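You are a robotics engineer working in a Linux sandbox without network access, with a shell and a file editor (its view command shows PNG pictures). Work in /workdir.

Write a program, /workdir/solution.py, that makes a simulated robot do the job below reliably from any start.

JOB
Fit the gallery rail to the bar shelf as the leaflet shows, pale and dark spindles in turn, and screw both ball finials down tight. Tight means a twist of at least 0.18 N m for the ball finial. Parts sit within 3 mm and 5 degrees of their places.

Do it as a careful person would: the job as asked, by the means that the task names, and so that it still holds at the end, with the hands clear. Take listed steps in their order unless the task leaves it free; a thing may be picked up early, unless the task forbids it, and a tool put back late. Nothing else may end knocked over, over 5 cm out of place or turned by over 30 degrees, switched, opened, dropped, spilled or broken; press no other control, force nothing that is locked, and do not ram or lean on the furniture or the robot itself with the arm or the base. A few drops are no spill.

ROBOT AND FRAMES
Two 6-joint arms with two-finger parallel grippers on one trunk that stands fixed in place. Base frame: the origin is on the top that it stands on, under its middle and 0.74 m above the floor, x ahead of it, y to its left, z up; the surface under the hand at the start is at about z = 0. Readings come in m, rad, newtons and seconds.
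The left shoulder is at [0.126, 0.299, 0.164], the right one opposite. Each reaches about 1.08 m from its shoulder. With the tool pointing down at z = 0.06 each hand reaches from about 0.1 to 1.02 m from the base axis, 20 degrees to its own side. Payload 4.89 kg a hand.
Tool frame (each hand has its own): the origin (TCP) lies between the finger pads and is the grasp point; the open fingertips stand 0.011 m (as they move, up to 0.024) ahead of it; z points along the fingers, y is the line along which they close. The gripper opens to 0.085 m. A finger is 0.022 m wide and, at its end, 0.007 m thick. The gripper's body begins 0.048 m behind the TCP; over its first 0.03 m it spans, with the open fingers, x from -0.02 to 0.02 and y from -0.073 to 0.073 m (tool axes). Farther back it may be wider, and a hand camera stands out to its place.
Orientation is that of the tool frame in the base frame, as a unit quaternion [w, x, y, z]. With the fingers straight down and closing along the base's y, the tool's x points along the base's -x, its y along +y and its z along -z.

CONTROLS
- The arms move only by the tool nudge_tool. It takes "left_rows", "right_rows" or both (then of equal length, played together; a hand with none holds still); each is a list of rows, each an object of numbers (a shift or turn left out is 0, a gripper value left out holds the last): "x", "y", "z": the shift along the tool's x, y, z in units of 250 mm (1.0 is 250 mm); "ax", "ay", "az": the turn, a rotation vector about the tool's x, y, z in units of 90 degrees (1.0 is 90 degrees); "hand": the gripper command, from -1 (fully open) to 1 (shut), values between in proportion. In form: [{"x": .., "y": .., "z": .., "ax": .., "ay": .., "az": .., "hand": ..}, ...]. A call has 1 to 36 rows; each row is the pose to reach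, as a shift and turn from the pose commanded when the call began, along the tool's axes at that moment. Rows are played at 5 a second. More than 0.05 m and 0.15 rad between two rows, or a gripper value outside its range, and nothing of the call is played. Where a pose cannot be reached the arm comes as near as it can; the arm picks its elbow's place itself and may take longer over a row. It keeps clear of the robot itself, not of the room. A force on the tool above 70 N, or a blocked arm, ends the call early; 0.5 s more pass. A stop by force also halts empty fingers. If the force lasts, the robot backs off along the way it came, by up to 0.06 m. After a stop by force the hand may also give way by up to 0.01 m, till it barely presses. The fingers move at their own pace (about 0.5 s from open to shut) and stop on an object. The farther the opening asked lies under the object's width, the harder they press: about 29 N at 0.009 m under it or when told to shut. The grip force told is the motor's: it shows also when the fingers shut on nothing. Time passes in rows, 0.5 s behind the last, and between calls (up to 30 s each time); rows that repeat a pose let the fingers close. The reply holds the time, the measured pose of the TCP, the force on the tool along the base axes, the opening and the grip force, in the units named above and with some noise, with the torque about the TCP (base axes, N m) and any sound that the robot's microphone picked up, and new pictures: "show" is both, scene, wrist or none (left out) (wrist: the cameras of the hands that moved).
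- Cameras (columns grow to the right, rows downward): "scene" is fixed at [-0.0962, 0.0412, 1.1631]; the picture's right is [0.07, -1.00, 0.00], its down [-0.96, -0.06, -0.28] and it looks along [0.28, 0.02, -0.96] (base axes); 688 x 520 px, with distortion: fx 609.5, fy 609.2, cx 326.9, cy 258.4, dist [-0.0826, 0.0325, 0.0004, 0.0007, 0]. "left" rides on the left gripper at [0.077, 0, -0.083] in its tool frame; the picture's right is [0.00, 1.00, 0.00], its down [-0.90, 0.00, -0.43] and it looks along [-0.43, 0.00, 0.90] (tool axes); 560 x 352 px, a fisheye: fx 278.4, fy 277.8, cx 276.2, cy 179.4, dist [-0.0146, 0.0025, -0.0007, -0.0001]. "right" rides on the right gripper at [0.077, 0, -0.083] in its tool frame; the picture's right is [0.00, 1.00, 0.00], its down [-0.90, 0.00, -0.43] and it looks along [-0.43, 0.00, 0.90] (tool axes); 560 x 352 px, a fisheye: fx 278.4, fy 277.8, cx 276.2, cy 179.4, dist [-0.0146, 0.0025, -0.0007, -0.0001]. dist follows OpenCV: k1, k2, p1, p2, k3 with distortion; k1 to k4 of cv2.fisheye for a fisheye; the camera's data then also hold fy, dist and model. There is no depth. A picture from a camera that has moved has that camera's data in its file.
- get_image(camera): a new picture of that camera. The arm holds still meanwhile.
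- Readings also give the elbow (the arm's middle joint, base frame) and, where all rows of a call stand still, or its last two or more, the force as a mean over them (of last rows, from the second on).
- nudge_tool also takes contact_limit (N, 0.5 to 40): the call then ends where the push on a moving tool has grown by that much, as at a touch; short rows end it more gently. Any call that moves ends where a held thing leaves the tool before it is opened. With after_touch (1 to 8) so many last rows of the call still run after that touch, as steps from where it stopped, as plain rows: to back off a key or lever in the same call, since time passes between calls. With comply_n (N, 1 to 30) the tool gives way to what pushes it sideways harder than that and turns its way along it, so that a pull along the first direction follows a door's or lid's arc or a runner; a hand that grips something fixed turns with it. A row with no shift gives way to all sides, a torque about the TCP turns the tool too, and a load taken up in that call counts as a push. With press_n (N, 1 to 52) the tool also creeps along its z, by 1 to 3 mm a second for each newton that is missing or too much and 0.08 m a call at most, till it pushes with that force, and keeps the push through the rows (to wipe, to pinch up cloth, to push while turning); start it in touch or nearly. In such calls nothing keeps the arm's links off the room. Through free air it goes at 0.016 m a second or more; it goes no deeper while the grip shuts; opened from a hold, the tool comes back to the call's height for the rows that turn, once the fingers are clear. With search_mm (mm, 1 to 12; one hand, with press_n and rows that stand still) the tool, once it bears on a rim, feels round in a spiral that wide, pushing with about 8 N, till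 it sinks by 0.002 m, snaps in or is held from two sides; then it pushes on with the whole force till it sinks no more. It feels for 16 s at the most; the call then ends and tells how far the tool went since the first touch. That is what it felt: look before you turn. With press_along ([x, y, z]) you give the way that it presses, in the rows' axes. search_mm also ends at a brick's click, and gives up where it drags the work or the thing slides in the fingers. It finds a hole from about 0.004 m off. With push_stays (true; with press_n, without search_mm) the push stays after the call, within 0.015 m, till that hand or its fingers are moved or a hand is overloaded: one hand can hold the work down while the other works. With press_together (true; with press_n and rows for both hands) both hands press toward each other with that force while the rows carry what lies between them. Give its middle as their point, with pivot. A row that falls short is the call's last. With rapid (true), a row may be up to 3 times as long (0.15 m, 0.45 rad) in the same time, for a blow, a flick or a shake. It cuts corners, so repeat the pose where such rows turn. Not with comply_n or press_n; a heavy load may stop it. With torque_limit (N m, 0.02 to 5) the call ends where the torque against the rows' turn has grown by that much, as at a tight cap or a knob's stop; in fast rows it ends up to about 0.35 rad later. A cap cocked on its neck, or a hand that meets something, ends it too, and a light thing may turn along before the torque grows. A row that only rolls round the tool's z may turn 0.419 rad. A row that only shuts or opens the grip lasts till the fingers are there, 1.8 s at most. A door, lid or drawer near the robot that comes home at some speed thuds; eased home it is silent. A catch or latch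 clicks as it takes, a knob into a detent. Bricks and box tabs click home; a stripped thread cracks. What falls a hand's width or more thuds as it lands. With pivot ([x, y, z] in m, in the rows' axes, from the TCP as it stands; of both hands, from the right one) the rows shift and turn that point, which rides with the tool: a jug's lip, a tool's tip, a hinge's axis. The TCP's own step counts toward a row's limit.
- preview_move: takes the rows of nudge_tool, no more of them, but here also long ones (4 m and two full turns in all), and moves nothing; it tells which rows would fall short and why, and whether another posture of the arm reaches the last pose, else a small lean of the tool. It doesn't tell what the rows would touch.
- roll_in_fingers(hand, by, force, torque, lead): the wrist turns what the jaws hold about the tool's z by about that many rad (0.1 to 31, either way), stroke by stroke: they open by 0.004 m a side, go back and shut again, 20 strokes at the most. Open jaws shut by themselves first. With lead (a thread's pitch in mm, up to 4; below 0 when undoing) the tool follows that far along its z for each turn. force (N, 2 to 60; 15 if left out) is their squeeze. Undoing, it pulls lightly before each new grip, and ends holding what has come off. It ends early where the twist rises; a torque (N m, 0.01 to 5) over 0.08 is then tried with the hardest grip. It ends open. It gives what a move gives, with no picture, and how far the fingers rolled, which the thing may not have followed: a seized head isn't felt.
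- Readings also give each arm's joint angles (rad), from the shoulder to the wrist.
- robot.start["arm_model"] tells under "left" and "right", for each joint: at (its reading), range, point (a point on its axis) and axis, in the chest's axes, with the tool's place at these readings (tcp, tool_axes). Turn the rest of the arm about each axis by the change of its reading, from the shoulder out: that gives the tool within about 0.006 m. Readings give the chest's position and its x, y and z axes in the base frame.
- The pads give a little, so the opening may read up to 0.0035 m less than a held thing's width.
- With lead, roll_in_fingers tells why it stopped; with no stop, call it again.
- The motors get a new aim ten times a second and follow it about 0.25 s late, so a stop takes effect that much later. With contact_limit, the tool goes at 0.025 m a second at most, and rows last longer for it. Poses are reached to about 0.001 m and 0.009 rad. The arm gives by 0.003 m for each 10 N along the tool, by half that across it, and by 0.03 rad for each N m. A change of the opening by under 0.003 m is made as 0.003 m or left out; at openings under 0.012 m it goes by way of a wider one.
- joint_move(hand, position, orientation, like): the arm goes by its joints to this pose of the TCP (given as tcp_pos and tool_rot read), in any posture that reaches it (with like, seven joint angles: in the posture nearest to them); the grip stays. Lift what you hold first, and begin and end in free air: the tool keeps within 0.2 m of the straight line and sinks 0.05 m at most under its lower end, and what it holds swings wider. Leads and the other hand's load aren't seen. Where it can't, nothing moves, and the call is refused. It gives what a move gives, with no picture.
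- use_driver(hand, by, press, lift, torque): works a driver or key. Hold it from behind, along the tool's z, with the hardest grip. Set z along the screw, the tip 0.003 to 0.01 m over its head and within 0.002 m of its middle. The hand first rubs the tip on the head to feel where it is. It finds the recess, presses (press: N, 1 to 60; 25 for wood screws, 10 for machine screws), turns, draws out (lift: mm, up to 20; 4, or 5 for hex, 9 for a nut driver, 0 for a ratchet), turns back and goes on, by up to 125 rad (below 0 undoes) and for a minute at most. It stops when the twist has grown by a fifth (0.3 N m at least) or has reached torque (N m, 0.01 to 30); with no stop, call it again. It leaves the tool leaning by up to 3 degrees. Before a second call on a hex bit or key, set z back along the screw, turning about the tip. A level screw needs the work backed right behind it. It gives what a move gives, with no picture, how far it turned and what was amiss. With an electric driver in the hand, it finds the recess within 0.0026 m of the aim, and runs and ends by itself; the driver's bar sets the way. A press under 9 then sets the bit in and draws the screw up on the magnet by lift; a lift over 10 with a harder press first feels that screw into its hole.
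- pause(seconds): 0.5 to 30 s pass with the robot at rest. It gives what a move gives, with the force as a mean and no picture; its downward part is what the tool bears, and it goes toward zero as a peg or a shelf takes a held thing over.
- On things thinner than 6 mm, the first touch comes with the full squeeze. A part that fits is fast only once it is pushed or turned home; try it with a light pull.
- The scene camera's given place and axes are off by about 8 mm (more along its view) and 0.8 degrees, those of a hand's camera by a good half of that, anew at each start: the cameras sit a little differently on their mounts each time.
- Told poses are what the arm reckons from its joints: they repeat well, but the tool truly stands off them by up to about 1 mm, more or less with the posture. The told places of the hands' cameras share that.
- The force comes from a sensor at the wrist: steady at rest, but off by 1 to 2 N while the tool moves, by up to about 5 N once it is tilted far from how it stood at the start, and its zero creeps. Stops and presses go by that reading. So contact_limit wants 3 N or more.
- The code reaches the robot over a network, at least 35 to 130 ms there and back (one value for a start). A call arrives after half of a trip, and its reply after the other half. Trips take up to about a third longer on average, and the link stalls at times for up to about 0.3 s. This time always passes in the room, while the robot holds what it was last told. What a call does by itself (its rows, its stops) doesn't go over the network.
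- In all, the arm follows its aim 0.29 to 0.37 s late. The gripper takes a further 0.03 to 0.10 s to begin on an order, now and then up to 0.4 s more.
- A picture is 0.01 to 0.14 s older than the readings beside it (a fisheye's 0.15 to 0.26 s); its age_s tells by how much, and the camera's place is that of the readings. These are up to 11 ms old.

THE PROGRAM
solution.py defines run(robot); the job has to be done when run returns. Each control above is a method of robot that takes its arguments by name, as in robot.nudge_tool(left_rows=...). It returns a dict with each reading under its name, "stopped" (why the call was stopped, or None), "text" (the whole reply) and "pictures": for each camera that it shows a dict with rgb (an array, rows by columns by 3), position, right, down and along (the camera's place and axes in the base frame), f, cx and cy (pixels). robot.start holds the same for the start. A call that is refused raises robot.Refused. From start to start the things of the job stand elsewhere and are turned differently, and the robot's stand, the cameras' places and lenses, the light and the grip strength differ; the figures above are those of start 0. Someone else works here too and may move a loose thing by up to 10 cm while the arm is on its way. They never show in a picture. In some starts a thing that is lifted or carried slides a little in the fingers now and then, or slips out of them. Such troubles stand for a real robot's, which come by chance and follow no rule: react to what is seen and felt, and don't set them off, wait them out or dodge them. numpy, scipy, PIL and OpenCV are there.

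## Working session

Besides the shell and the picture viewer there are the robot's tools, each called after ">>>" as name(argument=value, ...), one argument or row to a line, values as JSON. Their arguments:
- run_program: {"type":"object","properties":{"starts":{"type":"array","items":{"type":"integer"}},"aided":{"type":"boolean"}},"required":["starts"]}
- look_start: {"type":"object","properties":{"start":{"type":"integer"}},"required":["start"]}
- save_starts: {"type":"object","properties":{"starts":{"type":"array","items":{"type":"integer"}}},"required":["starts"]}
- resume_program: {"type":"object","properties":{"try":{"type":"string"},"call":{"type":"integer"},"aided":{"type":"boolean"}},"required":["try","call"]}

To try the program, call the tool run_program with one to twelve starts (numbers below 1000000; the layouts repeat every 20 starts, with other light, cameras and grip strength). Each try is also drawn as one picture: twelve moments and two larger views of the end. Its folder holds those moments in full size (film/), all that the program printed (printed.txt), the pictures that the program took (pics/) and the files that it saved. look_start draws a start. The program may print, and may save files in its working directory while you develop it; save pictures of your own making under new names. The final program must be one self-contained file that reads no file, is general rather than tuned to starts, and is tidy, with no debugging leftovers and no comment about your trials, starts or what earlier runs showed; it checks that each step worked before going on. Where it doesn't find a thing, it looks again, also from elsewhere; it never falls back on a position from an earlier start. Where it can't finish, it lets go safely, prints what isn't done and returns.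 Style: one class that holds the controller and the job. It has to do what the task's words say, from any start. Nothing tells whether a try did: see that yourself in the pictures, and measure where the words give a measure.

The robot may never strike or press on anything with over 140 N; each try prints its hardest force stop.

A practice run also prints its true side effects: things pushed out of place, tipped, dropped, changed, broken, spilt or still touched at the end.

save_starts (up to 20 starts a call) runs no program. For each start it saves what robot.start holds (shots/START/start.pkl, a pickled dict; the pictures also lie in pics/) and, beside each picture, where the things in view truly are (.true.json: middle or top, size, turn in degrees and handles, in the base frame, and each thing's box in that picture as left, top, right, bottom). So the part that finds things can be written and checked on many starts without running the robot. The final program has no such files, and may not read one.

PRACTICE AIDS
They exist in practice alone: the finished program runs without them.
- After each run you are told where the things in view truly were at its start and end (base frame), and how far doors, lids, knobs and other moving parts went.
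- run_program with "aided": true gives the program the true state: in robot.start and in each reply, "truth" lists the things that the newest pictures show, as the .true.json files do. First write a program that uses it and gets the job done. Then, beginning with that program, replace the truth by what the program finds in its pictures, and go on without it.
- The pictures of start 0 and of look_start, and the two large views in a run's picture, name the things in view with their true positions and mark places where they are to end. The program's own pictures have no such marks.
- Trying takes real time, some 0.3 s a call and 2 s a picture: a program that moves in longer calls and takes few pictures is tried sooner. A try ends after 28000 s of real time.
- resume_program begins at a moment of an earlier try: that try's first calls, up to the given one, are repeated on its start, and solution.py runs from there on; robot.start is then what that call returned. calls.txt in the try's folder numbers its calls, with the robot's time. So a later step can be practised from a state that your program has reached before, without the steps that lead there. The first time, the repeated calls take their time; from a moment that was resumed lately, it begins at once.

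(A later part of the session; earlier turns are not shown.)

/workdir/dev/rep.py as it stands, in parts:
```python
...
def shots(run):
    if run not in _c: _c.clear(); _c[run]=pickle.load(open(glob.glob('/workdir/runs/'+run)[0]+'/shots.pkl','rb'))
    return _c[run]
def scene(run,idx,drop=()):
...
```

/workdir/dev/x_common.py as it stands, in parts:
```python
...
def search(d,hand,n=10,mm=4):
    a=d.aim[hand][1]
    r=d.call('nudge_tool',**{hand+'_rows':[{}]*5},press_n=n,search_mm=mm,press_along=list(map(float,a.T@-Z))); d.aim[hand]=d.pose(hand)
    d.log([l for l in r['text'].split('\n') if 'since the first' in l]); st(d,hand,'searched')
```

```bash
cd /workdir && grep -v "  hop\|  seat \|lined up\|  sank" runs/025_start25/log.txt | awk -F'[][ ]' '$2>=205' | cut -c1-200 | head -110
```

```text
[208 509 #57]   found dark spindle [267.6 497.5  51.7] t0 m0.61 err[-0.4 -0.5 -1.3] tilt 0
[208 509 #57] move right lean -25 open 32 cost 0.4/0.8 to seat [135.7 182.   65.2] t0
[211 522 #58]   still 0.62
[213 526 #58]   gripped 0.0148 [-0.8 -0.2  1.2] [ 1.4 -0.7 -2.3]
[216 542 #58] STOPPED nudge_tool stopped in row 29 (right hand): the held thing left the tool; the commanded pose is now the measured one
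[216 542 #58] SETBACK the right arm was stopped on its way: stopped in row 29 (right hand): the held thing left the tool; the commanded pose is now the measured one
[216 542 #58] STEP dark spindle -0.084 2
[221 552 #59] shelf 0.95 [-0.1 -0.3  0. ] -0.06
[227 561 #62]   closer 0.04
[233 568 #65]   found dark spindle [151.9 249.9  39.8] t96 m0.67 err[-1.1  0.9 -3.2] tilt 92
[240 587 #68]   found dark spindle [152.5 248.2  42. ] t92 m0.71 err[-0.5 -0.8 -1. ] tilt 92
[242 600 #68] sweep right [23.3 86.9  0. ] 1.3 [-34.2  -0.  -94. ]
[246 606 #68] STEP dark spindle -0.084 3
[252 628 #71]   found dark spindle [153.1 259.7  40.8] t93 m0.70 err[ 0.1 -0.3 -1.2] tilt 92
[253 636 #71] sweep right [23.3 86.9  0. ] 2.1 [-45.5  45.5 -76.6]
[257 642 #71] STEP dark spindle -0.084 4
[263 662 #74]   found dark spindle [153.5 260.8  41.3] t92 m0.74 err[-0.5  0.8 -1.7] tilt 92
[264 670 #74] sweep right [23.3 86.9  0. ] 2.3 [-45.5  45.5 -76.6]
[268 676 #74] STEP dark spindle -0.084 5
[274 697 #77]   found dark spindle [153.8 261.6  41.4] t92 m0.73 err[-0.2  0.6 -0.6] tilt 92
[275 704 #77] sweep right [23.3 86.9  0. ] 2.3 [-45.5  45.5 -76.6]
[279 711 #77] STEP dark spindle -0.084 6
[285 732 #80]   found dark spindle [153.9 262.1  41.1] t92 m0.73 err[-0.1  1.1 -0.9] tilt 92
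[286 739 #80] sweep right [23.3 86.9  0. ] 2.4 [-45.5  45.5 -76.6]
[290 745 #80] STEP dark spindle -0.084 7
[296 765 #83]   found dark spindle [154.2 263.   41.1] t92 m0.73 err[ 0.2  1.  -1.9] tilt 92
[298 776 #83] sweep right [ 0. 50.  0.] 0.8 [-34.2   0.  -94. ]
[302 785 #83] STEP dark spindle -0.084 8
[314 813 #89]   rejected dark spindle [160.  312.   11.2] t86 m0.47 err[1.  1.  2.2] tilt 92
[314 813 #89]   rejected dark spindle [159.8 311.9  11.8] t86 m0.47 err[0.8 0.9 2.8] tilt 92
[314 813 #89] SETBACK the dark spindle was not where it had been
[314 813 #89] STEP dark spindle -0.084 9
[320 820 #92]   found end post [ 303.8 -117.1   14.5] t88 m0.82 err[-3.2  0.9  3.5] tilt 90
[320 820 #92]   found ball finial [ 165.9 -168.2   21.3] t75 m0.89 err[-0.1 -0.2 -0.7] tilt 79
[332 838 #98]   found hand rail [371.1 474.3  20.1] t0 m0.88 err[ 0.1 -0.7 -0.9] tilt 0
[339 854 #101]   found end post [ 306.8 -117.2   11.4] t87 m0.93 err[-0.2  0.8  0.4] tilt 90
[339 854 #101]   found end post [ 245.3 -321.3   12.6] t88 m0.91 err[ 0.3  0.7 -0.4] tilt 86
[339 854 #101]   found ball finial [ 165.5 -168.    21.2] t68 m0.90 err[-0.5  0.  -0.8] tilt 79
[339 854 #101]   found ball finial [ 153.  -288.    14.2] t117 m0.78 err[ 1.   0.  -0.8] tilt 113
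[348 878 #105]   found hand rail [370.9 474.4  20. ] t0 m0.94 err[-0.1 -0.6 -1. ] tilt 0
[348 878 #105]   found dark spindle [159.7 310.7   7.1] t98 m0.52 err[ 0.7 -0.3 -1.9] tilt 92
[355 901 #108]   rejected dark spindle [160.6 312.4  11.5] t94 m0.45 err[1.6 1.4 2.5] tilt 92
[361 910 #111]   rejected dark spindle [171.6 312.2  12.1] t107 m0.44 err[12.6  1.2  3.1] tilt 92
[361 910 #111]   found dark spindle [163.  312.   10.3] t82 m0.49 err[4.  1.  1.3] tilt 92
[361 910 #111] SETBACK the dark spindle was not where it had been
[361 910 #111] STEP dark spindle -0.084 10
[368 928 #114]   rejected dark spindle [160.5 313.1  12.4] t90 m0.46 err[1.5 2.1 3.4] tilt 92
[374 935 #117]   found dark spindle [159.4 312.2  11.4] t87 m0.50 err[0.4 1.2 2.4] tilt 92
[374 935 #117] SETBACK the dark spindle was not where it had been
[374 935 #117] STEP dark spindle -0.084 11
[381 953 #120]   found dark spindle [160.  312.7  12.2] t90 m0.48 err[1.  1.7 3.2] tilt 92
[381 953 #120] move right lean -110 open 24 cost 2.2/5.3 to bench [400.  100.    8.7] t90
[384 966 #121]   still 0.53
[385 968 #121] NOTE right hand out of reach, approached as far as the arm can: row 4 (row 4: the arm would meet the robot's body; 
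[386 969 #121] SETBACK the fingers stopped 48 mm short of the dark spindle
[386 969 #121] STEP dark spindle -0.084 12
[395 996 #124]   rejected dark spindle [161.2 312.9  12.3] t90 m0.46 err[2.2 1.9 3.3] tilt 92
[401 1006 #127]   rejected dark spindle [162.5 312.6   9.2] t86 m0.46 err[3.5 1.6 0.2] tilt 92
[401 1006 #127]   rejected dark spindle [164.6 312.8   8.9] t82 m0.45 err[ 5.6  1.8 -0.1] tilt 92
[401 1006 #127] SETBACK the dark spindle was not where it had been
[401 1006 #127] STEP dark spindle -0.084 13
[407 1013 #130]   found end post [ 304.9 -118.5   12.2] t89 m0.79 err[-2.1 -0.5  1.2] tilt 90
[407 1013 #130]   found ball finial [ 165.9 -168.8   20.7] t73 m0.89 err[-0.1 -0.8 -1.3] tilt 79
[419 1032 #136]   found hand rail [371.2 474.2  20.3] t0 m0.88 err[ 0.2 -0.8 -0.7] tilt 0
[426 1049 #139]   found end post [ 306.5 -117.6   12.6] t87 m0.92 err[-0.5  0.4  1.6] tilt 90
[426 1049 #139]   found end post [ 245.3 -321.    13.4] t87 m0.90 err[0.3 1.  0.4] tilt 86
[426 1049 #139]   found ball finial [ 165.8 -168.    21.8] t68 m0.90 err[-0.2 -0.  -0.2] tilt 79
[426 1049 #139]   found ball finial [ 153.1 -287.7   15. ] t115 m0.81 err[ 1.1  0.3 -0. ] tilt 113
[435 1073 #143]   found hand rail [371.  474.5  20. ] t0 m1.00 err[-0.  -0.5 -1. ] tilt 0
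[435 1073 #143]   found dark spindle [159.8 311.    7.3] t96 m0.53 err[ 0.8 -0.  -1.7] tilt 92
[443 1098 #146]   rejected dark spindle [160.3 312.7  11.7] t93 m0.47 err[1.3 1.7 2.7] tilt 92
[449 1108 #149]   found dark spindle [160.4 311.8  11.1] t89 m0.52 err[1.4 0.8 2.1] tilt 92
[449 1108 #149] SETBACK the dark spindle was not where it had been
[449 1108 #149] STEP dark spindle -0.084 14
[455 1125 #152]   rejected dark spindle [160.5 312.9  12.2] t90 m0.46 err[1.5 1.9 3.2] tilt 92
[461 1132 #155]   found dark spindle [161.8 312.2  10. ] t83 m0.48 err[2.8 1.2 1. ] tilt 92
[461 1132 #155] SETBACK the dark spindle was not where it had been
[462 1138 #155] END [('d', 15, np.False_), ('e', 0, False), ('e', 0, False), ('h', 0, False), ('b', 0, False), ('b', 0, False)]
[462 1138 #155] real 1212.2504
```

```bash
cd /workdir/dev && cat t.py; python t.py 025_start14 104 105 110 119 120 121 && grep -n "^45[0-9] \|^460 " ../runs/025_start14/allcalls.txt | cut -c1-260
```

```text
from data import *
import sys
run=glob.glob('/workdir/runs/%s*'%sys.argv[1])[0]
D=pickle.load(open(run+'/shots.pkl','rb')); S=D['shots']
ims=[]
for i in map(int,sys.argv[2:]):
    im=cv2.resize(S[i]['rgb'].astype(np.float32),None,fx=.7,fy=.7,interpolation=cv2.INTER_AREA)
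    cv2.putText(im,str(i),(5,20),0,.7,(255,255,0),2); ims.append(im)
sheet(ims,3)
450:450 1129.5 nudge_tool right 11 {} [326.3 312.  205.4] [-1.5  0.7 -1.9] [-6.  3. 20.] 0.0323 [49.4 62.8 17.7 44.3 54.5 38.4] None []
451:451 1135.1 nudge_tool right 22 {} [  25.7 -199.3  721.1] [ 0.2  0.1 -0.5] [-3.  4.  2.] 0.0323 [62.4 -4.6 21.4 16.9 90.4  2.4] None []
452:452 1143.0 nudge_tool left 36 {} [301.8 290.3 135.6] [-1.1 -0.1  0. ] [  4. -15.  -2.] 0.0851 [  8.5 -13.7 131.5  97.8  99.9 141.6] None []
453:453 1145.0 nudge_tool left 6 {} [261.6 319.   78. ] [-1.2 -0.4 -0.3] [  8. -12.  -2.] 0.0851 [  3.3 -14.7 142.3 105.7 100.7 155.2] None []
454:454 1145.0 get_image left 0 {} [261.6 319.   78. ] [-1.2 -0.4 -0.3] [  8. -12.  -2.] 0.0851 [  3.3 -14.7 142.3 105.7 100.7 155.2] None []
455:455 1151.1 nudge_tool left 26 {} [256.6 306.9 125.8] [-0.9 -0.8 -0.7] [ 12. -16.  -1.] 0.0851 [  6.9 -50.2 155.9 120.7 100.7  35.3] None []
456:456 1151.1 get_image left 0 {} [256.6 306.9 125.8] [-0.9 -0.8 -0.7] [ 12. -16.  -1.] 0.0851 [  6.9 -50.2 155.9 120.7 100.7  35.3] None []
457:457 1156.7 nudge_tool left 32 {} [313.8 318.6 113.5] [-1.2  0.1  0. ] [ -2. -15.   7.] 0.0851 [-11.6 -15.5 136.   98.9  86.2 -56.6] stopped in row 25 (left hand): the arm was blocked; the commanded pose is now the measured one ['the left upper arm leant on
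458:458 1159.3 nudge_tool left 9 {} [313.5 318.7 219.9] [-0.3  1.   0. ] [-13.  -2.   8.] 0.0851 [-11.6 -22.3 123.5  79.7  86.2 -56.5] None ['stops so far: 1']
459:459 1162.0 nudge_tool left 30 {} [301.7 316.4 165.5] [-0.7  0.7  0.1] [-10.  -8.   8.] 0.0851 [-12.7 -21.6 131.3  87.4  85.3 -95.6] stopped in row 9 (left hand): the arm was blocked; the commanded pose is now the measured one ['the left upper arm leant on 
460:460 1163.8 nudge_tool left 5 {} [301.4 316.6 219.7] [-0.7  0.4  0.5] [ -5. -10.   7.] 0.0851 [-12.7 -24.1 124.6  78.2  85.3 -95.5] None ['the left upper arm leant on something, up to 10 N', 'stops so far: 2']
```

View /workdir/v/a.png

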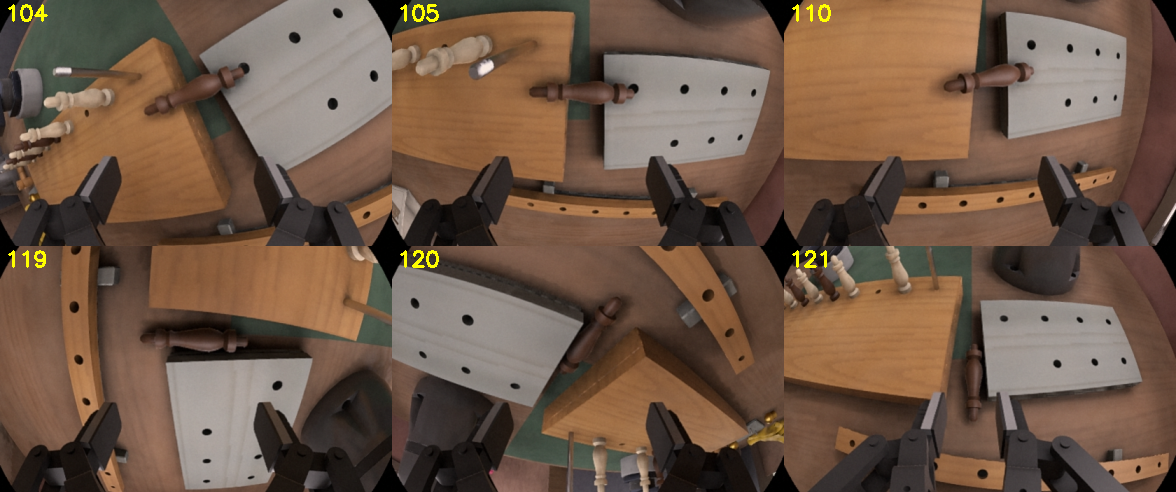

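```bash
cd /workdir/dev && cat rep.py t6.py; grep "^457 " ../runs/025_start14/allcalls.txt | cut -c150-500
```

```text
# offline replay of saved shots of whole-job runs
from data import *
KINDS={k.name:k for k in (PALE,DARK,POST,FINIAL,RAIL,SHELF)}
class P(GalleryRailFitter):
    quiet=False
    def note(s,*a):
        if not s.quiet: print(*a)
    def truth_of(s,part):
        T=[t for t in s.T if t['name']==part.kind.name]
        if not T: return ''
        t=min(T,key=lambda t:np.linalg.norm(part.middle-t['centre'])); return 'err%s tilt %s'%(np.round((part.middle-t['centre'])*1000,1),t.get('tilt'))
    def describe(s,p): return '%s %s t%.0f m%.2f %s'%(p.kind.name,np.round(p.middle*1000),tilt_of(p.axes)/DEG,p.match,s.truth_of(p))
_c={}
def shots(run):
    if run not in _c: _c.clear(); _c[run]=pickle.load(open(glob.glob('/workdir/runs/'+run)[0]+'/shots.pkl','rb'))
    return _c[run]
def scene(run,idx,drop=()):
    D=shots(run); f=P(R0(D['start'])); S=[D['shots'][i] for i in idx]; p=S[-1]
    f.mount[p['hand']]=p['mount']; f.wood[p['hand']]=p['wood']; f.unseen=[]
    K=[part_at(KINDS[n],m,a) for n,m,a in p['known']]
    f.shelf=Item(place=K[0].middle-K[0].axes@[0,SHELF.half[1]-HOLE_INSET,-SHELF.half[2]],axes=K[0].axes)
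    f.shelf_level={h:f.shelf.place[2] for h in SIDE}
    for s in f.seats: s.along*=np.sign(f.shelf.axes[1,0])
    for k in K[1:]:
        seat=[s for s in f.seats if s.kind is k.kind and np.linalg.norm(f.seated(s).middle-k.middle)<.001]
        if seat: seat[0].filled=True
        elif k.kind not in drop: f.loose.append(k)
    T={}
    for q in S:
        for t in q.get('truth') or []: T[(t['name'],tuple(t['centre']))]=t
    f.T=list(T.values())
    return f,[f.view_of(q['hand'],q,q['opening']) for q in S]
def marks(run,pat):
    return [(int(re.search(r'#(\d+)\]',l).group(1)),l.strip()) for l in open(glob.glob('/workdir/runs/'+run)[0]+'/log.txt') if re.search(pat,l)]
from tp import *
f=world(9); f.hand='right'
for s in f.seats[:4]: s.filled=True
f.loose=[p for p in f.loose if p.kind is not PALE]
class Stop(Exception): pass
def go(hand,way,opening=None):
    print('    ',hand,'cost %.1f'%way.cost,'z',np.round(way.axes[:,2],2),'place',np.round(way.place*1000), 'route',f.route(hand,PARKED,way.above) is not None); return True
f.go_to=go; f.note=lambda *a:print('    ',*a)
def stop(*a,**k): raise Stop
f.grip=stop
S=f.shelf; lie=lambda kind,p,d,z=0: part_at(kind,np.append(p[:2],z+lowest(kind,upright(d))),upright(d))
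a=S.axes[:,0]
L=f.leaflet
cases={'finial at leaflet end':(lie(FINIAL,np.array([.4297,-.0407]),unit([-1,0,.16])),10),
'spindle at shelf front':(lie(PALE,f.on_shelf(S,0,.135+.009),a),4),
'spindle at shelf end':(lie(PALE,f.on_shelf(S,.195+.009,.06),S.axes[:,1]),4),
'spindle behind shelf':(lie(PALE,f.on_shelf(S,.05,-.025-.009),a),4),
'spindle behind shelf2':(lie(PALE,f.on_shelf(S,-.1,-.025-.009),a),4),
'spindle at mast':(lie(PALE,np.array([.069,.011]),Y),4),
'spindle on shelf at row':(lie(PALE,f.on_shelf(S,.0,.018),a,.034),4),
'post at leaflet front':(lie(POST,L.centre-L.axes@[0,.086+.012,.143]+L.axes[:,0]*-.1,L.axes[:,0]),7),
'finial at shelf front':(lie(FINIAL,f.on_shelf(S,0,.135+.0135),unit(a+.16*Z)),10),
'finial behind shelf':(lie(FINIAL,f.on_shelf(S,-.1,-.025-.0135),unit(a+.16*Z)),10)}
for name,(p,k) in cases.items():
    f.loose.append(p); t=time.time(); seat=[s for s in f.seats if s.kind is p.kind][0]; was=seat.filled; seat.filled=False
    m=f.next_move(SIDE,p,seat); print(name,np.round(p.middle*1000),m and round(m.cost,1),round(time.time()-t,1))
    t=time.time()
    try: f.sweep_clear(p)
    except Stop: pass
    except Setback as e: print('    ',e,len(f.pushes(p)))
    print('     %.1fs'%(time.time()-t)); f.loose.remove(p); seat.filled=was
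 (left hand): the arm was blocked; the commanded pose is now the measured one ['the left upper arm leant on something, up to 26 N', 'stops so far: 1']
```

```bash
cd /workdir/dev && python t.py 025_start25 65 66 67 68 83 84 105 106 107
```

```text
(no output)
```

View /workdir/v/a.png

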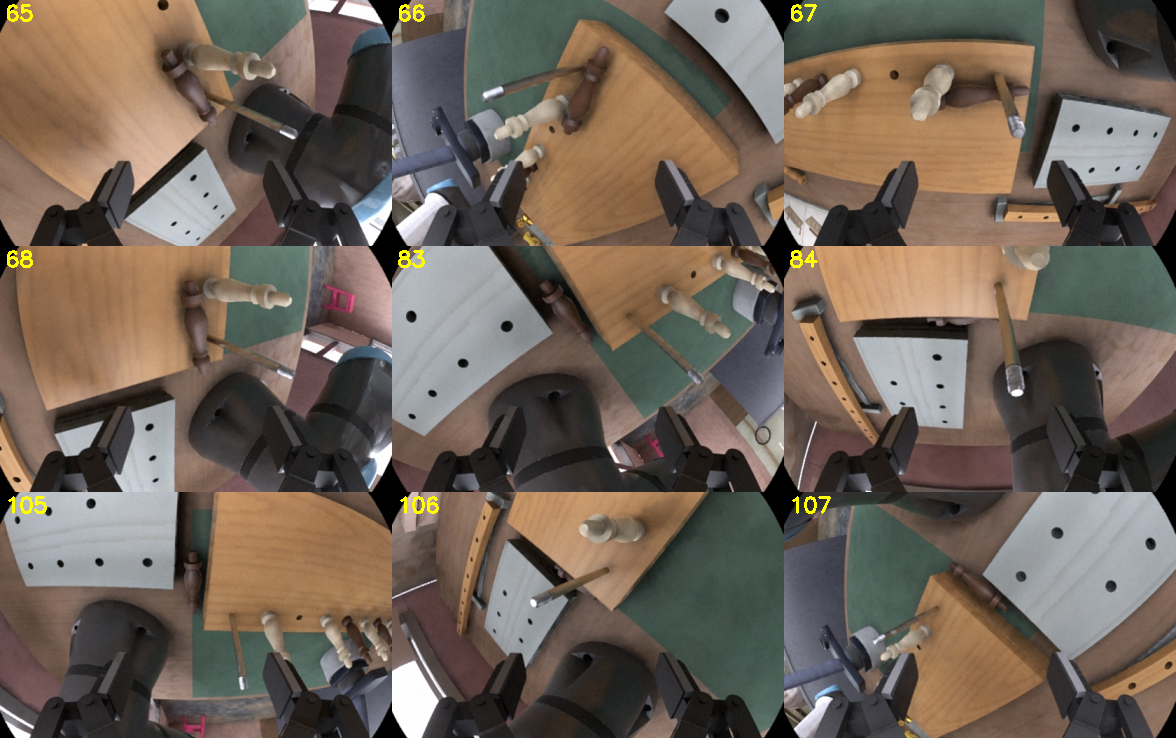

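```bash
cd /workdir && python - <<'EOF'
import glob,re
for d in sorted(glob.glob('runs/02[2-5]_*')):
    try: L=open(d+'/log.txt').read().split('\n'); C=open(d+'/allcalls.txt').read().split('\n')
    except: continue
    for i,l in enumerate(L):
        if 'SETBACK' in l and ('left the tool' in l or 'slipped' in l or 'slid' in l):
            n=int(l[1:].split()[0]); c=C[n-1]
            step=[x for x in L[:i] if 'STEP' in x][-1].split('STEP ')[1]
            kind=' '.join(step.split()[:2])
            grip=[x for x in L[:i] if 'gripped' in x][-1]; t0=int(grip.split()[1]); n0=int(grip[1:].split()[0]); t1=int(l.split()[1])
            f=next((x for x in L[i:i+25] if 'found '+kind in x),'')
            pos=re.search(r'\[ *-?\d[^\]]*\]',c.split('}')[1]).group(0)
            print(d[5:],n,step,'|',l.split('SETBACK ')[1][-52:-40] if 'left the' in l else l.split('SETBACK ')[1][:22],'| +%ds +%dcalls'%(t1-t0,n-n0),pos,'->',f.split(kind)[-1][:34])
EOF
python - <<'EOF'
import sys; sys.path.insert(0,'/workdir/dev')
from rep import *
for r in ('025_start14','025_start25','025_start2','025_start17'):
    f,v=scene(r,[100]); print(r,np.round(f.shoulder['left'],3),np.round(f.shelf.place,3))
EOF
```

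```text
022_start9 414 ball finial -0.168 1 | the part slipped from  | +13s +4calls [397.3  46.3  24.7] ->  [429.8 -41.4  12.1] t78 m0.90 err
023_start5 435 end post -0.168 3 | the tool; th | +4s +2calls [265.3 233.9 168.1] ->  [322. 212.  32.] t0 m0.81 err[-0.
023_start7 309 end post 0.168 1 | the part slipped from  | +10s +4calls [400.   60.2  46.5] ->  [414.6  75.4  13.7] t90 m0.93 err
024_start16 400 ball finial -0.168 1 | the tool; th | +8s +2calls [436.8  87.8  98.4] ->  [471.9  53.7  12.4] t101 m0.89 er
024_start17 172 dark spindle -0.0 1 | the tool; th | +4s +2calls [272.3 286.1 194.2] ->  [215.7 306.5  25.6] t106 m0.54 er
024_start17 310 end post -0.168 1 | the tool; th | +6s +2calls [439.   21.9  97.3] ->  [438.9 101.3  12.9] t90 m0.95 err
024_start17 418 ball finial 0.168 1 | the tool; th | +9s +2calls [ 209.1 -426.8  411.9] ->  [ 239.2 -165.    17.9] t159 m0.71
024_start19 417 ball finial -0.168 2 | the part slipped from  | +2s +1calls [439.6 140.1 103. ] ->  [419.2 104.3  12.9] t70 m0.90 err
024_start9 185 dark spindle -0.0 1 | the part slipped from  | +2s +1calls [248.3 438.9 139.2] ->  [249.1 489.7  52.8] t0 m0.73 err[
025_start14 182 pale spindle -0.042 2 | the spindle has slid t | +16s +6calls [161.1 144.5 116.1] ->  [381.1  79.4   9.1] t92 m0.93 err
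025_start14 367 dark spindle -0.084 1 | the tool; th | +7s +2calls [215.5 396.8 195.8] ->  [199.2 307.7  35.2] t77 m0.73 err
025_start17 77 pale spindle 0.042 1 | the tool; th | +4s +2calls [234.9 239.9 159.8] ->  [244.6 233.2  43.3] t89 m0.88 err
025_start17 179 pale spindle -0.126 1 | the part slipped from  | +35s +16calls [186.7 162.6  93.1] ->  [ 21.4 125.    7.8] t95 m0.88 err
025_start17 249 pale spindle -0.126 3 | the part slipped from  | +42s +21calls [185.2 163.6  93.3] ->  [ 32.8 147.9   7.8] t95 m0.87 err
025_start17 313 pale spindle -0.126 5 | the part slipped from  | +35s +17calls [187.9 160.4  92.9] ->  [122.3 133.9  10.2] t96 m0.84 err
025_start2 55 pale spindle 0.126 1 | the tool; th | +4s +2calls [176.9  88.5 149.8] ->  [232.6 111.3  43.7] t93 m0.89 err
025_start25 216 dark spindle -0.084 1 | the tool; th | +16s +3calls [179.  196.2 137. ] ->  [151.9 249.9  39.8] t96 m0.67 err
025_start30 383 ball finial -0.168 1 | the tool; th | +8s +2calls [430.4  96.8 132.6] ->  [509.1  35.8  13.2] t73 m0.92 err
025_start14 [0.06  0.42  0.164] [0.144 0.102 0.034]
025_start25 [0.06  0.42  0.164] [0.132 0.098 0.034]
025_start2 [0.06  0.42  0.164] [0.127 0.049 0.034]
025_start17 [0.06  0.42  0.164] [0.169 0.047 0.034]
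```

```bash
cd /workdir && awk -F'[][ ]' '$2>=150 && $2<=385' runs/025_start17/log.txt | grep -v "  seat \|rejected" | cut -c1-150 | awk '/  hop/{h++; if(h>3 && h%4) next} !/  hop/{h=0} {print}' | head -95
```

```text
[152 382 #47] shelf 0.96 [-0.1 -0.1  0. ] -0.1
[152 382 #47] STEP pale spindle -0.126 1
[158 397 #50]   found pale spindle [244.4 233.   43.5] t91 m0.85 err[-0.6  1.   1.5] tilt 92
[158 397 #50] move right lean -55 open 32 cost 1.3/2.4 to seat [168.4 173.3  65.8] t0
[161 408 #51]   still 0.82
[163 411 #51]   gripped 0.0148 [-0.6  0.4  1.6] [-1.  -0.6 -1.1]
[167 424 #52] shelf 0.9 [-0.3 -0.6  0. ] -0.04
[169 427 #52]   lined up [-0.2  0.3 31.4] 0.3
[170 430 #52]   sank [11.6  0.3  9.4] [-1.2  1.6  0.3]
[171 432 #52]   lined up [-0.1  0.4 13.4] 0.3
[172 434 #52]   hop [-0.1  0.4] [0.  0.9 9.7] [-1.8  1.8  6.5]
[173 435 #52]   hop [ 0.9 -0.6] [ 0.9 -0.2  9.9] [-1.6  1.2  7. ]
[174 437 #52]   hop [-1.1  0.4] [-1.6  0.1  9.7] [-1.3  1.1  7.1]
[175 439 #52]   hop [-0.1 -0.6] [-0.7 -0.8  9.3] [-1.4  1.8  6.1]
[179 446 #52] STOPPED nudge_tool stopped in row 6 (right hand): the held thing left the tool; the commanded pose is now the measured one
[179 446 #52] SETBACK the part slipped from the fingers
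[179 446 #52] STEP pale spindle -0.126 2
[184 454 #53] shelf 0.97 [-0.2  0.3  0. ] 0.0
[191 474 #56]   closer 0.0
[197 482 #59]   found pale spindle [ 21.4 125.    7.8] t95 m0.88 err[-0.6  1.  -1.2] tilt 92
[203 507 #61] NOT ARRIVED left [124.6   4.6 137.3 118.2 133.4 -83.7] [ 49.9   2.5 124.   90.6  80.   81.6] ['taken']
[206 522 #62]   found pale spindle [ 22.1 124.1   8.6] t92 m0.90 err[ 0.1  0.1 -0.4] tilt 92
[206 522 #62] move left lean 110 open 32 cost 1.5/5.0 to bench [440.   40.    8.7] t90
[209 532 #63]   still 0.85
[211 537 #63]   gripped 0.0148 [-0.3  0.  -0.4] [-0.2  0.5  0.7]
[215 550 #63]   set down [ 0.8  1.5 -1.4] [-1.1  0.5  0. ]
[217 554 #63] STEP pale spindle -0.126 3
[224 578 #66]   found pale spindle [435.3  42.7   9.8] t92 m0.86 err[-0.7  0.7  1.8] tilt 92
[224 578 #66] move right lean -55 open 32 cost 0.8/1.8 to seat [167.9 173.   65.8] t0
[226 584 #67]   still 0.84
[228 588 #67]   gripped 0.0148 [-0.1  1.9 -1.4] [ 1.4 -0.7  0.2]
[232 599 #68] shelf 0.89 [-0.2 -0.1  0. ] 0.02
[234 602 #68]   lined up [ 0.5 -0.3 31.6] 0.1
[235 605 #68]   sank [12.7  0.2 10.6] [-1.   1.7  0.4]
[238 609 #68]   lined up [-0.3  0.1 13.1] 0.1
[239 611 #68]   hop [-0.3  0.1] [-0.2  0.9 10.1] [-1.4  0.9  8.5]
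[240 612 #68]   hop [0.7 0.1] [1.1 0.7 9.7] [-1.1  1.2  7.9]
[241 614 #68]   hop [ 0.7 -0.9] [ 0.8 -0.6  9.5] [-1.3  1.1  7.8]
[242 616 #68]   hop [-1.3  1.1] [-1.5  1.9  9.7] [-1.5  0.5  6.7]
[246 624 #68]   hop [-0.3 -0.9] [-0.2 -0.4  9.3] [-1.   1.8  5.5]
[249 630 #68] STOPPED nudge_tool stopped in row 6 (right hand): the held thing left the tool; the commanded pose is now the measured one
[249 630 #68] SETBACK the part slipped from the fingers
[249 630 #68] STEP pale spindle -0.126 4
[254 637 #69] shelf 0.95 [0.1 0.2 0. ] 0.01
[261 657 #72]   closer 0.0
[267 665 #75]   found pale spindle [ 32.8 147.9   7.8] t95 m0.87 err[-0.2  0.9 -1.2] tilt 92
[275 698 #78]   found pale spindle [ 33.2 146.6   8.4] t93 m0.91 err[ 0.2 -0.4 -0.6] tilt 92
[275 698 #78] move left lean 110 open 32 cost 1.1/4.7 to bench [440.   40.    8.7] t90
[277 706 #79]   still 0.84
[279 710 #79]   gripped 0.0148 [-0.2  0.1 -0.7] [-0.8 -0.5  1.4]
[283 724 #79]   set down [-0.9 -1.2 -1.5] [-0.9  0.1 -0.3]
[285 728 #79] STEP pale spindle -0.126 5
[292 750 #82]   found pale spindle [438.6  40.    9.7] t92 m0.88 err[-0.4  1.   1.7] tilt 92
[292 750 #82] move right lean -55 open 32 cost 0.8/1.8 to seat [167.7 173.1  65.8] t0
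[294 755 #83]   still 0.84
[296 759 #83]   gripped 0.0148 [ 0.5  2.1 -1.5] [ 0.8 -0.3  0.1]
[300 770 #84] shelf 0.9 [-0.1 -0.4  0. ] -0.03
[301 772 #84]   lined up [ 0.   0.4 30.8] 0.2
[302 775 #84]   sank [12.1  1.  10.6] [-0.7  1.5  0.8]
[305 778 #84]   lined up [-0.6  0.6 13.2] 0.2
[306 780 #84]   hop [ 0.4 -0.4] [-0.   0.   9.9] [-0.8  1.2  6.8]
[307 782 #84]   hop [-0.6  0.6] [-1.4  1.1  9.9] [-1.2  0.9  6.7]
[308 784 #84]   hop [ 0.4 -0.4] [-0.1 -0.2  9.8] [-1.1  1.2  6.6]
[309 786 #84]   hop [-1.6  0.6] [-1.6  1.   9.8] [-0.7  0.6  7.4]
[313 794 #84] STOPPED nudge_tool stopped in row 6 (right hand): the held thing left the tool; the commanded pose is now the measured one
[313 794 #84] SETBACK the part slipped from the fingers
[313 794 #84] STEP pale spindle -0.126 6
[318 801 #85] shelf 0.95 [0.2 0.4 0. ] 0.01
[325 821 #88]   closer 0.0
[331 829 #91]   found pale spindle [122.3 133.9  10.2] t96 m0.84 err[0.3 0.9 1.2] tilt 92
[338 849 #94]   found pale spindle [122.1 133.7   9.4] t92 m0.86 err[0.1 0.7 0.4] tilt 92
[338 849 #94] move right lean 55 open 24 cost 1.8/3.2 to seat [167.9 173.   65.8] t0
[340 854 #95]   still 0.82
[341 857 #95] NOTE right hand out of reach, approached as far as the arm can: row 11 (row 11: the arm would meet the other arm; s
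[342 859 #95] SETBACK the fingers stopped 14 mm short of the pale spindle
[342 859 #95] STEP pale spindle -0.126 7
[350 880 #98]   found pale spindle [121.9 133.8   9.5] t93 m0.86 err[-0.1  0.8  0.5] tilt 92
[350 880 #98] move right lean 70 open 24 cost 1.6/4.7 to bench [440.   40.    8.7] t90
[353 896 #99]   still 0.81
[355 901 #99]   gripped 0.0148 [1.8 1.3 2.2] [ 0.6 -0.   0.3]
[359 914 #99]   set down [ 0.7  1.  -0.9] [ 0.5  1.4 -0.1]
[361 917 #99] STEP pale spindle -0.126 8
[367 929 #102]   found pale spindle [439.4  41.6   9.7] t92 m0.86 err[-0.6  1.6  1.7] tilt 92
[367 929 #102] move right lean -55 open 32 cost 0.8/1.8 to seat [167.9 173.   65.8] t0
[369 934 #103]   still 0.84
[371 938 #103]   gripped 0.0148 [ 0.9  1.2 -1.3] [-0.2 -0.1 -0.3]
[375 949 #104] shelf 0.92 [ 0.3 -0.3  0. ] -0.09
[376 951 #104]   lined up [ 0.1  0.2 32.1] 0.2
[377 954 #104]   sank [12.3  0.7 10.3] [-0.4  1.1  0.6]
[380 958 #104]   lined up [-0.5  0.5 13.2] 0.1
[381 960 #104]   hop [ 0.5 -0.5] [ 0.1 -0.9  7.2] [-0.7  0.9  0.1]
[382 962 #104]   sank [ 0.5 -0.2  0.1] [-0.8  0.2  5.3]
```

```bash
cd /workdir && python - <<'EOF'
import glob,re,collections,numpy as np
H=collections.defaultdict(list)
for d in sorted(glob.glob('runs/02[3-5]_*')):
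    L=open(d+'/log.txt').read().split('\n'); cur=None
    for l in L+['STEP']:
        if 'STEP' in l:
            if cur and cur['hops']:
                H[cur['lean']].append(len(cur['hops']))
                if abs(cur['lean'])>=45 or len(cur['hops'])>6: print(d[5:],cur['n'],cur['t'],cur['lean'],len(cur['hops']),cur.get('s',''),' '.join('%.0f,%.0f:%.1f'%(h[0],h[1],h[4]) for h in cur['hops'][-9:]))
            cur=None
        if 'found' in l and 'spindle' in l: t=re.search(r' t(\d+) ',l).group(1)
        if '] move ' in l: cur=dict(lean=int(re.search(r'lean (-?\d+)',l).group(1)),hops=[],n=l.split()[0][1:],t=t)
        if '  hop' in l and cur: cur['hops'].append([float(x) for x in re.findall(r'-?\d+\.\d*',l.split('hop')[1])])
        if 'SETBACK' in l and cur: cur['s']='SETBACK'
for k in sorted(H): print(k,len(H[k]),np.bincount(H[k]))
EOF
cd dev; python t.py 025_start17 51 67 83 103 50 102
```

```text
023_start0 220 16 -25 20  -1,-1:9.5 0,-4:9.4 1,-1:9.3 0,4:9.4 -1,1:9.3 1,1:9.3 0,-6:9.3 0,6:9.2 -1,-2:7.0
023_start1 198 0 -12 12  1,-1:9.9 -0,2:9.8 1,-0:9.9 -0,-2:9.4 1,3:9.7 -0,-1:9.8 1,2:9.8 -0,4:9.7 1,-3:6.6Traceback (most recent call last):
  File "<stdin>", line 11, in <module>
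AttributeError: 'NoneType' object has no attribute 'group'
```

View /workdir/v/a.png

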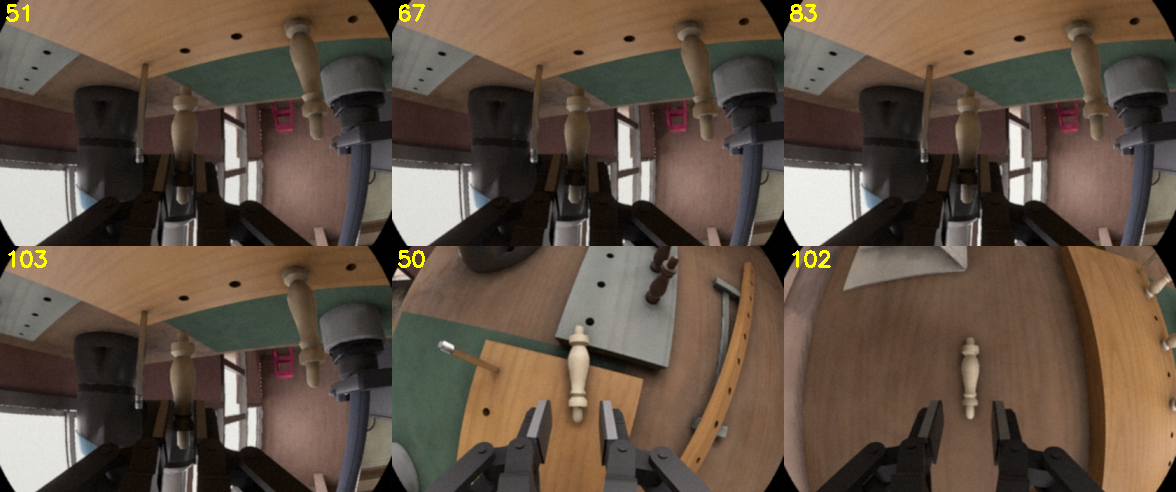

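```bash
cd /workdir && python - <<'EOF'
import glob,re,collections,numpy as np
H=collections.defaultdict(list)
for d in sorted(glob.glob('runs/02[3-5]_*')):
    L=open(d+'/log.txt').read().split('\n'); cur=None
    for l in L+['STEP']:
        if 'STEP' in l:
            if cur and cur['hops']:
                H[cur['lean']].append(len(cur['hops']))
                if abs(cur['lean'])>=45 or len(cur['hops'])>6: print(d[5:],cur['n'],cur['t'],cur['lean'],len(cur['hops']),cur.get('s',''),' '.join('%.0f,%.0f:%.1f'%(h[0],h[1],h[4]) for h in cur['hops'][-9:]))
            cur=None
        if 'found' in l and 'spindle' in l: t=re.search(r' t(\d+) ',l).group(1)
        if '] move ' in l and 'lean' in l: cur=dict(lean=int(re.search(r'lean (-?\d+)',l).group(1)),hops=[],n=l.split()[0][1:],t=t)
        if '  hop' in l and cur: cur['hops'].append([float(x) for x in re.findall(r'-?\d+\.\d*',l.split('hop')[1])])
        if 'SETBACK' in l and cur: cur['s']='SETBACK'
for k in sorted(H): print(k,len(H[k]),np.bincount(H[k]))
EOF
cd dev; python - <<'EOF'
from rep import *
D=shots('025_start17')
for i in (50,51,66,67,82,83,102,103):
    p=D['shots'][i]
    T=[t for t in p['truth'] if t['name']=='pale spindle' and (t['tilt']>45 or t['centre'][2]>.08)]
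    f,(v,)=scene('025_start17',[i])
    print(i,np.round(v.place*1000,1),np.round(v.tool[:,2],2),[{k:t[k] for k in t if k not in('name','box','size')} for t in T])
EOF
```

```text
023_start0 220 16 -25 20  -1,-1:9.5 0,-4:9.4 1,-1:9.3 0,4:9.4 -1,1:9.3 1,1:9.3 0,-6:9.3 0,6:9.2 -1,-2:7.0
023_start1 198 0 -12 12  1,-1:9.9 -0,2:9.8 1,-0:9.9 -0,-2:9.4 1,3:9.7 -0,-1:9.8 1,2:9.8 -0,4:9.7 1,-3:6.6
50 [255.7 188.5  92.6] [-0.15  0.56 -0.81] [{'centre': [0.245, 0.232, 0.042], 'yaw': 16.0, 'tilt': 92, 'foot_top_z': [0.029, 0.056]}]
51 [184.3 163.9 133.3] [-0.71  0.41 -0.57] [{'centre': [0.167, 0.173, 0.105], 'yaw': -153.0, 'tilt': 2, 'foot_top_z': [0.063, 0.147]}]
66 [437.8  89.6  89.5] [-0.02 -0.6  -0.8 ] [{'centre': [0.436, 0.042, 0.008], 'yaw': 178.0, 'tilt': 92, 'foot_top_z': [-0.004, 0.021]}]
67 [187.1 163.1 133.5] [-0.71  0.41 -0.57] [{'centre': [0.168, 0.173, 0.105], 'yaw': -109.0, 'tilt': 2, 'foot_top_z': [0.063, 0.147]}]
82 [438.9  87.   88.8] [ 0.01 -0.6  -0.8 ] [{'centre': [0.439, 0.039, 0.008], 'yaw': 178.0, 'tilt': 92, 'foot_top_z': [-0.006, 0.022]}]
83 [186.3 161.8 133.6] [-0.71  0.41 -0.57] [{'centre': [0.167, 0.173, 0.105], 'yaw': -64.0, 'tilt': 4, 'foot_top_z': [0.063, 0.147]}]
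102 [440.4  88.9  88.7] [-0.01 -0.6  -0.8 ] [{'centre': [0.44, 0.04, 0.008], 'yaw': 180.0, 'tilt': 92, 'foot_top_z': [-0.004, 0.021]}]
103 [185.1 162.  132.8] [-0.71  0.41 -0.57] [{'centre': [0.167, 0.173, 0.104], 'yaw': -131.0, 'tilt': 1, 'foot_top_z': [0.062, 0.146]}]Traceback (most recent call last):
  File "<stdin>", line 11, in <module>
AttributeError: 'NoneType' object has no attribute 'group'
```

```bash
cd /workdir && cat > dev/hops.py <<'EOF'
import glob,re,collections,sys,numpy as np
H=collections.defaultdict(list)
for d in sorted(glob.glob('/workdir/runs/%s_*'%sys.argv[1])):
    L=open(d+'/log.txt').read().split('\n'); cur=None
    for l in L+['STEP']:
        if 'STEP' in l:
            if cur and cur['hops']:
                H[cur['lean']].append(len(cur['hops']))
                if abs(cur['lean'])>=45 or len(cur['hops'])>5: print(d[14:],cur['n'],'t'+cur['t'],cur['lean'],len(cur['hops']),cur.get('s',''),' '.join('%.0f,%.0f:%.1f'%(h[0],h[1],h[4]) for h in cur['hops'][-7:]))
            cur=None
        if '  found' in l and 'spindle' in l: t=re.search(r' t(\d+) ',l).group(1)
        if '] move ' in l and 'lean' in l: cur=dict(lean=int(re.search(r'lean (-?\d+)',l).group(1)),hops=[],n=l.split()[0][1:],t=t)
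        if '  hop' in l and cur: cur['hops'].append([float(x) for x in re.findall(r'-?\d+\.\d*',l.split('hop')[1])])
        if 'SETBACK' in l and cur: cur['s']='SETBACK'
for k in sorted(H): print(k,len(H[k]),np.bincount(H[k]))
EOF
python dev/hops.py '02[3-5]'
```

```text
023_start0 220 t16 -25 20  1,-1:9.3 0,4:9.4 -1,1:9.3 1,1:9.3 0,-6:9.3 0,6:9.2 -1,-2:7.0
023_start1 198 t0 -12 12  1,-0:9.9 -0,-2:9.4 1,3:9.7 -0,-1:9.8 1,2:9.8 -0,4:9.7 1,-3:6.6
023_start3 171 t0 -12 6  -0,0:9.9 -0,-1:9.9 -0,1:10.0 -0,-2:9.9 1,0:9.9 -0,2:7.0
023_start5 49 t0 -12 14  1,2:8.6 -2,-2:8.5 -0,0:8.3 3,2:7.4 -0,-2:7.0 -2,-2:7.3 -1,0:7.4
023_start5 176 t92 -55 1  0,0:7.2
023_start5 283 t18 -35 23  -0,-2:9.5 -0,-5:8.5 -0,5:9.4 0,0:9.4 0,-3:9.2 -0,1:9.5 0,-6:7.2
023_start6 48 t0 -12 8  1,1:10.1 -0,-1:9.5 -0,1:10.0 -1,-1:9.0 1,-0:10.1 1,2:10.1 -1,-2:6.9
023_start6 207 t93 -55 1  -0,0:7.1
024_start11 175 t0 -12 30 SETBACK -1,-3:9.5 1,2:8.7 0,-1:9.3 0,5:9.4 0,-7:9.2 2,0:9.5 0,7:9.4
024_start11 704 t92 -55 2  -0,0:9.6 1,0:7.1
024_start12 48 t0 -12 8  -1,-1:9.3 0,1:9.3 0,-1:9.0 -1,0:9.0 -1,-2:9.9 0,2:10.0 1,0:8.1
024_start14 173 t0 -12 30 SETBACK -1,-2:9.3 1,-0:9.0 1,4:9.2 1,-4:9.0 -1,2:8.8 -0,6:9.0 -0,-6:8.9
024_start14 259 t94 -55 5  -0,-0:9.8 1,1:9.6 1,-0:9.5 -1,1:9.5 2,-0:6.8
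024_start16 121 t0 -25 7  0,-0:9.3 -1,-0:9.0 1,-0:9.8 -2,-0:9.0 0,1:9.9 2,1:9.8 -1,-1:6.7
024_start16 182 t0 -12 7  -0,-0:8.7 -0,1:9.5 -0,-1:9.3 -0,2:10.0 1,-0:9.4 -0,-2:10.0 -1,-0:8.2
024_start17 240 t91 -55 9  1,0:9.9 0,-1:9.6 -2,0:9.6 2,0:9.7 -1,-1:9.3 -3,0:9.4 0,1:7.0
024_start18 195 t0 -12 6  0,0:9.8 -1,-1:9.8 -1,1:9.7 0,-1:9.9 0,1:9.6 0,-2:7.5
024_start9 74 t0 -12 8  -1,-1:10.0 1,1:9.8 0,0:9.9 0,-1:9.8 -2,-2:10.0 -1,0:9.7 2,2:7.1
024_start9 241 t92 55 8  1,0:9.6 -0,-1:9.9 -1,0:9.7 2,0:9.7 1,-1:9.7 -2,0:9.8 3,0:7.0
025_start14 104 t0 -25 18  -2,-1:7.7 3,3:7.2 -3,-3:7.3 0,-0:7.0 2,1:7.2 4,4:7.3 0,2:7.6
025_start14 194 t92 -55 1  -0,0:6.7
025_start14 257 t93 -55 3  0,-0:9.5 -1,1:9.7 1,-0:8.7
025_start14 282 t92 -55 1  0,0:6.9
025_start17 158 t91 -55 7 SETBACK -0,0:9.7 1,-1:9.9 -1,0:9.7 -0,-1:9.3 1,0:9.3 -2,1:9.4 2,-1:9.2
025_start17 224 t92 -55 10 SETBACK -1,1:9.7 2,-1:9.6 -0,0:9.6 -2,1:9.4 -0,-1:9.3 3,-2:9.3 -0,1:9.1
025_start17 292 t92 -55 7 SETBACK 0,-0:9.9 -1,1:9.9 0,-0:9.8 -2,1:9.8 1,-0:9.6 -1,-0:9.7 2,-1:9.2
025_start17 367 t92 -55 1  0,-0:7.2
025_start2 156 t92 -55 1  0,-0:7.3
025_start24 203 t0 -25 13  0,-2:9.7 0,3:9.2 -1,-1:9.7 -1,2:9.3 1,-0:9.5 0,-3:9.8 0,4:7.4
025_start27 106 t0 -25 18  1,0:10.0 -1,-2:9.9 -1,1:8.7 3,3:9.7 1,2:9.7 -4,-4:9.4 -2,0:7.2
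-55 13 [0 6 1 1 0 1 0 2 0 1 1]
-35 1 [0 0 0 0 0 0 0 0 0 0 0 0 0 0 0 0 0 0 0 0 0 0 0 1]
-25 31 [ 0 20  3  0  3  0  0  1  0  0  0  0  0  1  0  0  0  0  2  0  1]
-12 110 [ 0 73 18  6  2  1  2  1  3  0  0  0  1  0  1  0  0  0  0  0  0  0  0  0
  0  0  0  0  0  0  2]
0 65 [ 0 54  8  0  3]
12 5 [0 5]
25 1 [0 0 1]
55 1 [0 0 0 0 0 0 0 0 1]
```

```bash
cd /workdir && grep -l "leant on" runs/*/* 2>/dev/null | head -20; grep -h "leant on" runs/*/allcalls.txt runs/*/printed.txt runs/*/log.txt 2>/dev/null | cut -c1-330 | head; cd dev; python - <<'EOF'
import glob,re,pickle,numpy as np
# most negative left joint0 in whole runs against the stud's place
for d in sorted(glob.glob('/workdir/runs/02[3-5]_*')):
    C=open(d+'/allcalls.txt').read().split('\n'); q=[]
    for c in C:
        if ' left ' in c[:40]:
            m=re.findall(r'\[([^\]]*)\]',c.split('}')[1]); q.append(float(m[3].split()[0]))
    l=[x for x in open(d+'/log.txt') if 'calibrated' in x][-1]
    print(d[14:],min(q[3:]),end=' | ')
EOF
```

```text
runs/023_start5/allcalls.txt
runs/025_start14/allcalls.txt
runs/025_start14/log.txt
508 1083.9 nudge_tool right 34 {} [132.6 101.1 176.2] [-0.9  0.3 -1.5] [ -2. -11.   3.] 0.0244 [ 69.1  13.5  98.2 100.1  93.9 161.7] None ['the left upper arm leant on something, up to 13 N']
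406 1003.1 nudge_tool left 33 {} [224.1 330.4 100.8] [-0.9  0.9 -0.6] [-12.  -7.   6.] 0.0851 [-10.5 -31.9 146.5  95.   93.8  92. ] None ["left hand out of reach, approached as far as the arm can: row 31 (row 31: the arm would meet the robot's body;", 'the left upper arm leant on something, up to 4 N']
407 1009.9 nudge_tool left 29 {} [ 30.6 202.7 719.8] [-1.4 -0.3 -0.3] [  3. -18.   1.] 0.0851 [60.1 -5.5 22.4 16.9 90.  -0.3] None ['the left upper arm leant on something, up to 5 N']
457 1156.7 nudge_tool left 32 {} [313.8 318.6 113.5] [-1.2  0.1  0. ] [ -2. -15.   7.] 0.0851 [-11.6 -15.5 136.   98.9  86.2 -56.6] stopped in row 25 (left hand): the arm was blocked; the commanded pose is now the measured one ['the left upper arm leant on something, up to 26 N', 'stops so far: 1']
459 1162.0 nudge_tool left 30 {} [301.7 316.4 165.5] [-0.7  0.7  0.1] [-10.  -8.   8.] 0.0851 [-12.7 -21.6 131.3  87.4  85.3 -95.6] stopped in row 9 (left hand): the arm was blocked; the commanded pose is now the measured one ['the left upper arm leant on something, up to 29 N', 'stops so far: 2']
460 1163.8 nudge_tool left 5 {} [301.4 316.6 219.7] [-0.7  0.4  0.5] [ -5. -10.   7.] 0.0851 [-12.7 -24.1 124.6  78.2  85.3 -95.5] None ['the left upper arm leant on something, up to 10 N', 'stops so far: 2']
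461 1169.7 nudge_tool left 24 {} [262.1 307.4  78. ] [-0.8  0.4  0.3] [ -6. -11.   8.] 0.0851 [ -14.6  -20.8  145.5  101.1   83.8 -165.9] None ['the left upper arm leant on something, up to 11 N', 'stops so far: 2']
[406 1003 #109] NOT ARRIVED left [-11.6 -32.1 147.9  96.2  93.9  93.2] [-10.5 -31.9 146.5  95.   93.8  92. ] ["left hand out of reach, approached as far as the arm can: row 31 (row 31: the arm would meet the robot's body;", 'the left upper arm leant on something, up to 4 N']
023_start0 18.7 | 023_start1 24.7 | 023_start2 33.2 | 023_start3 13.2 | 023_start4 7.9 | 023_start5 10.1 | 023_start6 -48.1 | 023_start7 -4.2 | 024_start0 4.8 | 024_start11 7.7 | 024_start12 0.1 | 024_start14 32.9 | 024_start15 13.6 | 024_start16 -13.7 | 024_start17 -3.8 | 024_start18 3.6 | 024_start19 1.2 | 024_start2 -2.4 | 024_start8 4.3 | 024_start9 8.6 | 025_start11 7.9 | 025_start14 -14.6 | 025_start17 -0.6 | 025_start2 -2.5 | 025_start21 19.7 | 025_start23 13.5 | 025_start24 8.1 | 025_start25 33.1 | 025_start26 8.3 | 025_start27 0.1 | 025_start30 -1.7 | 025_start53 12.2 | 
```

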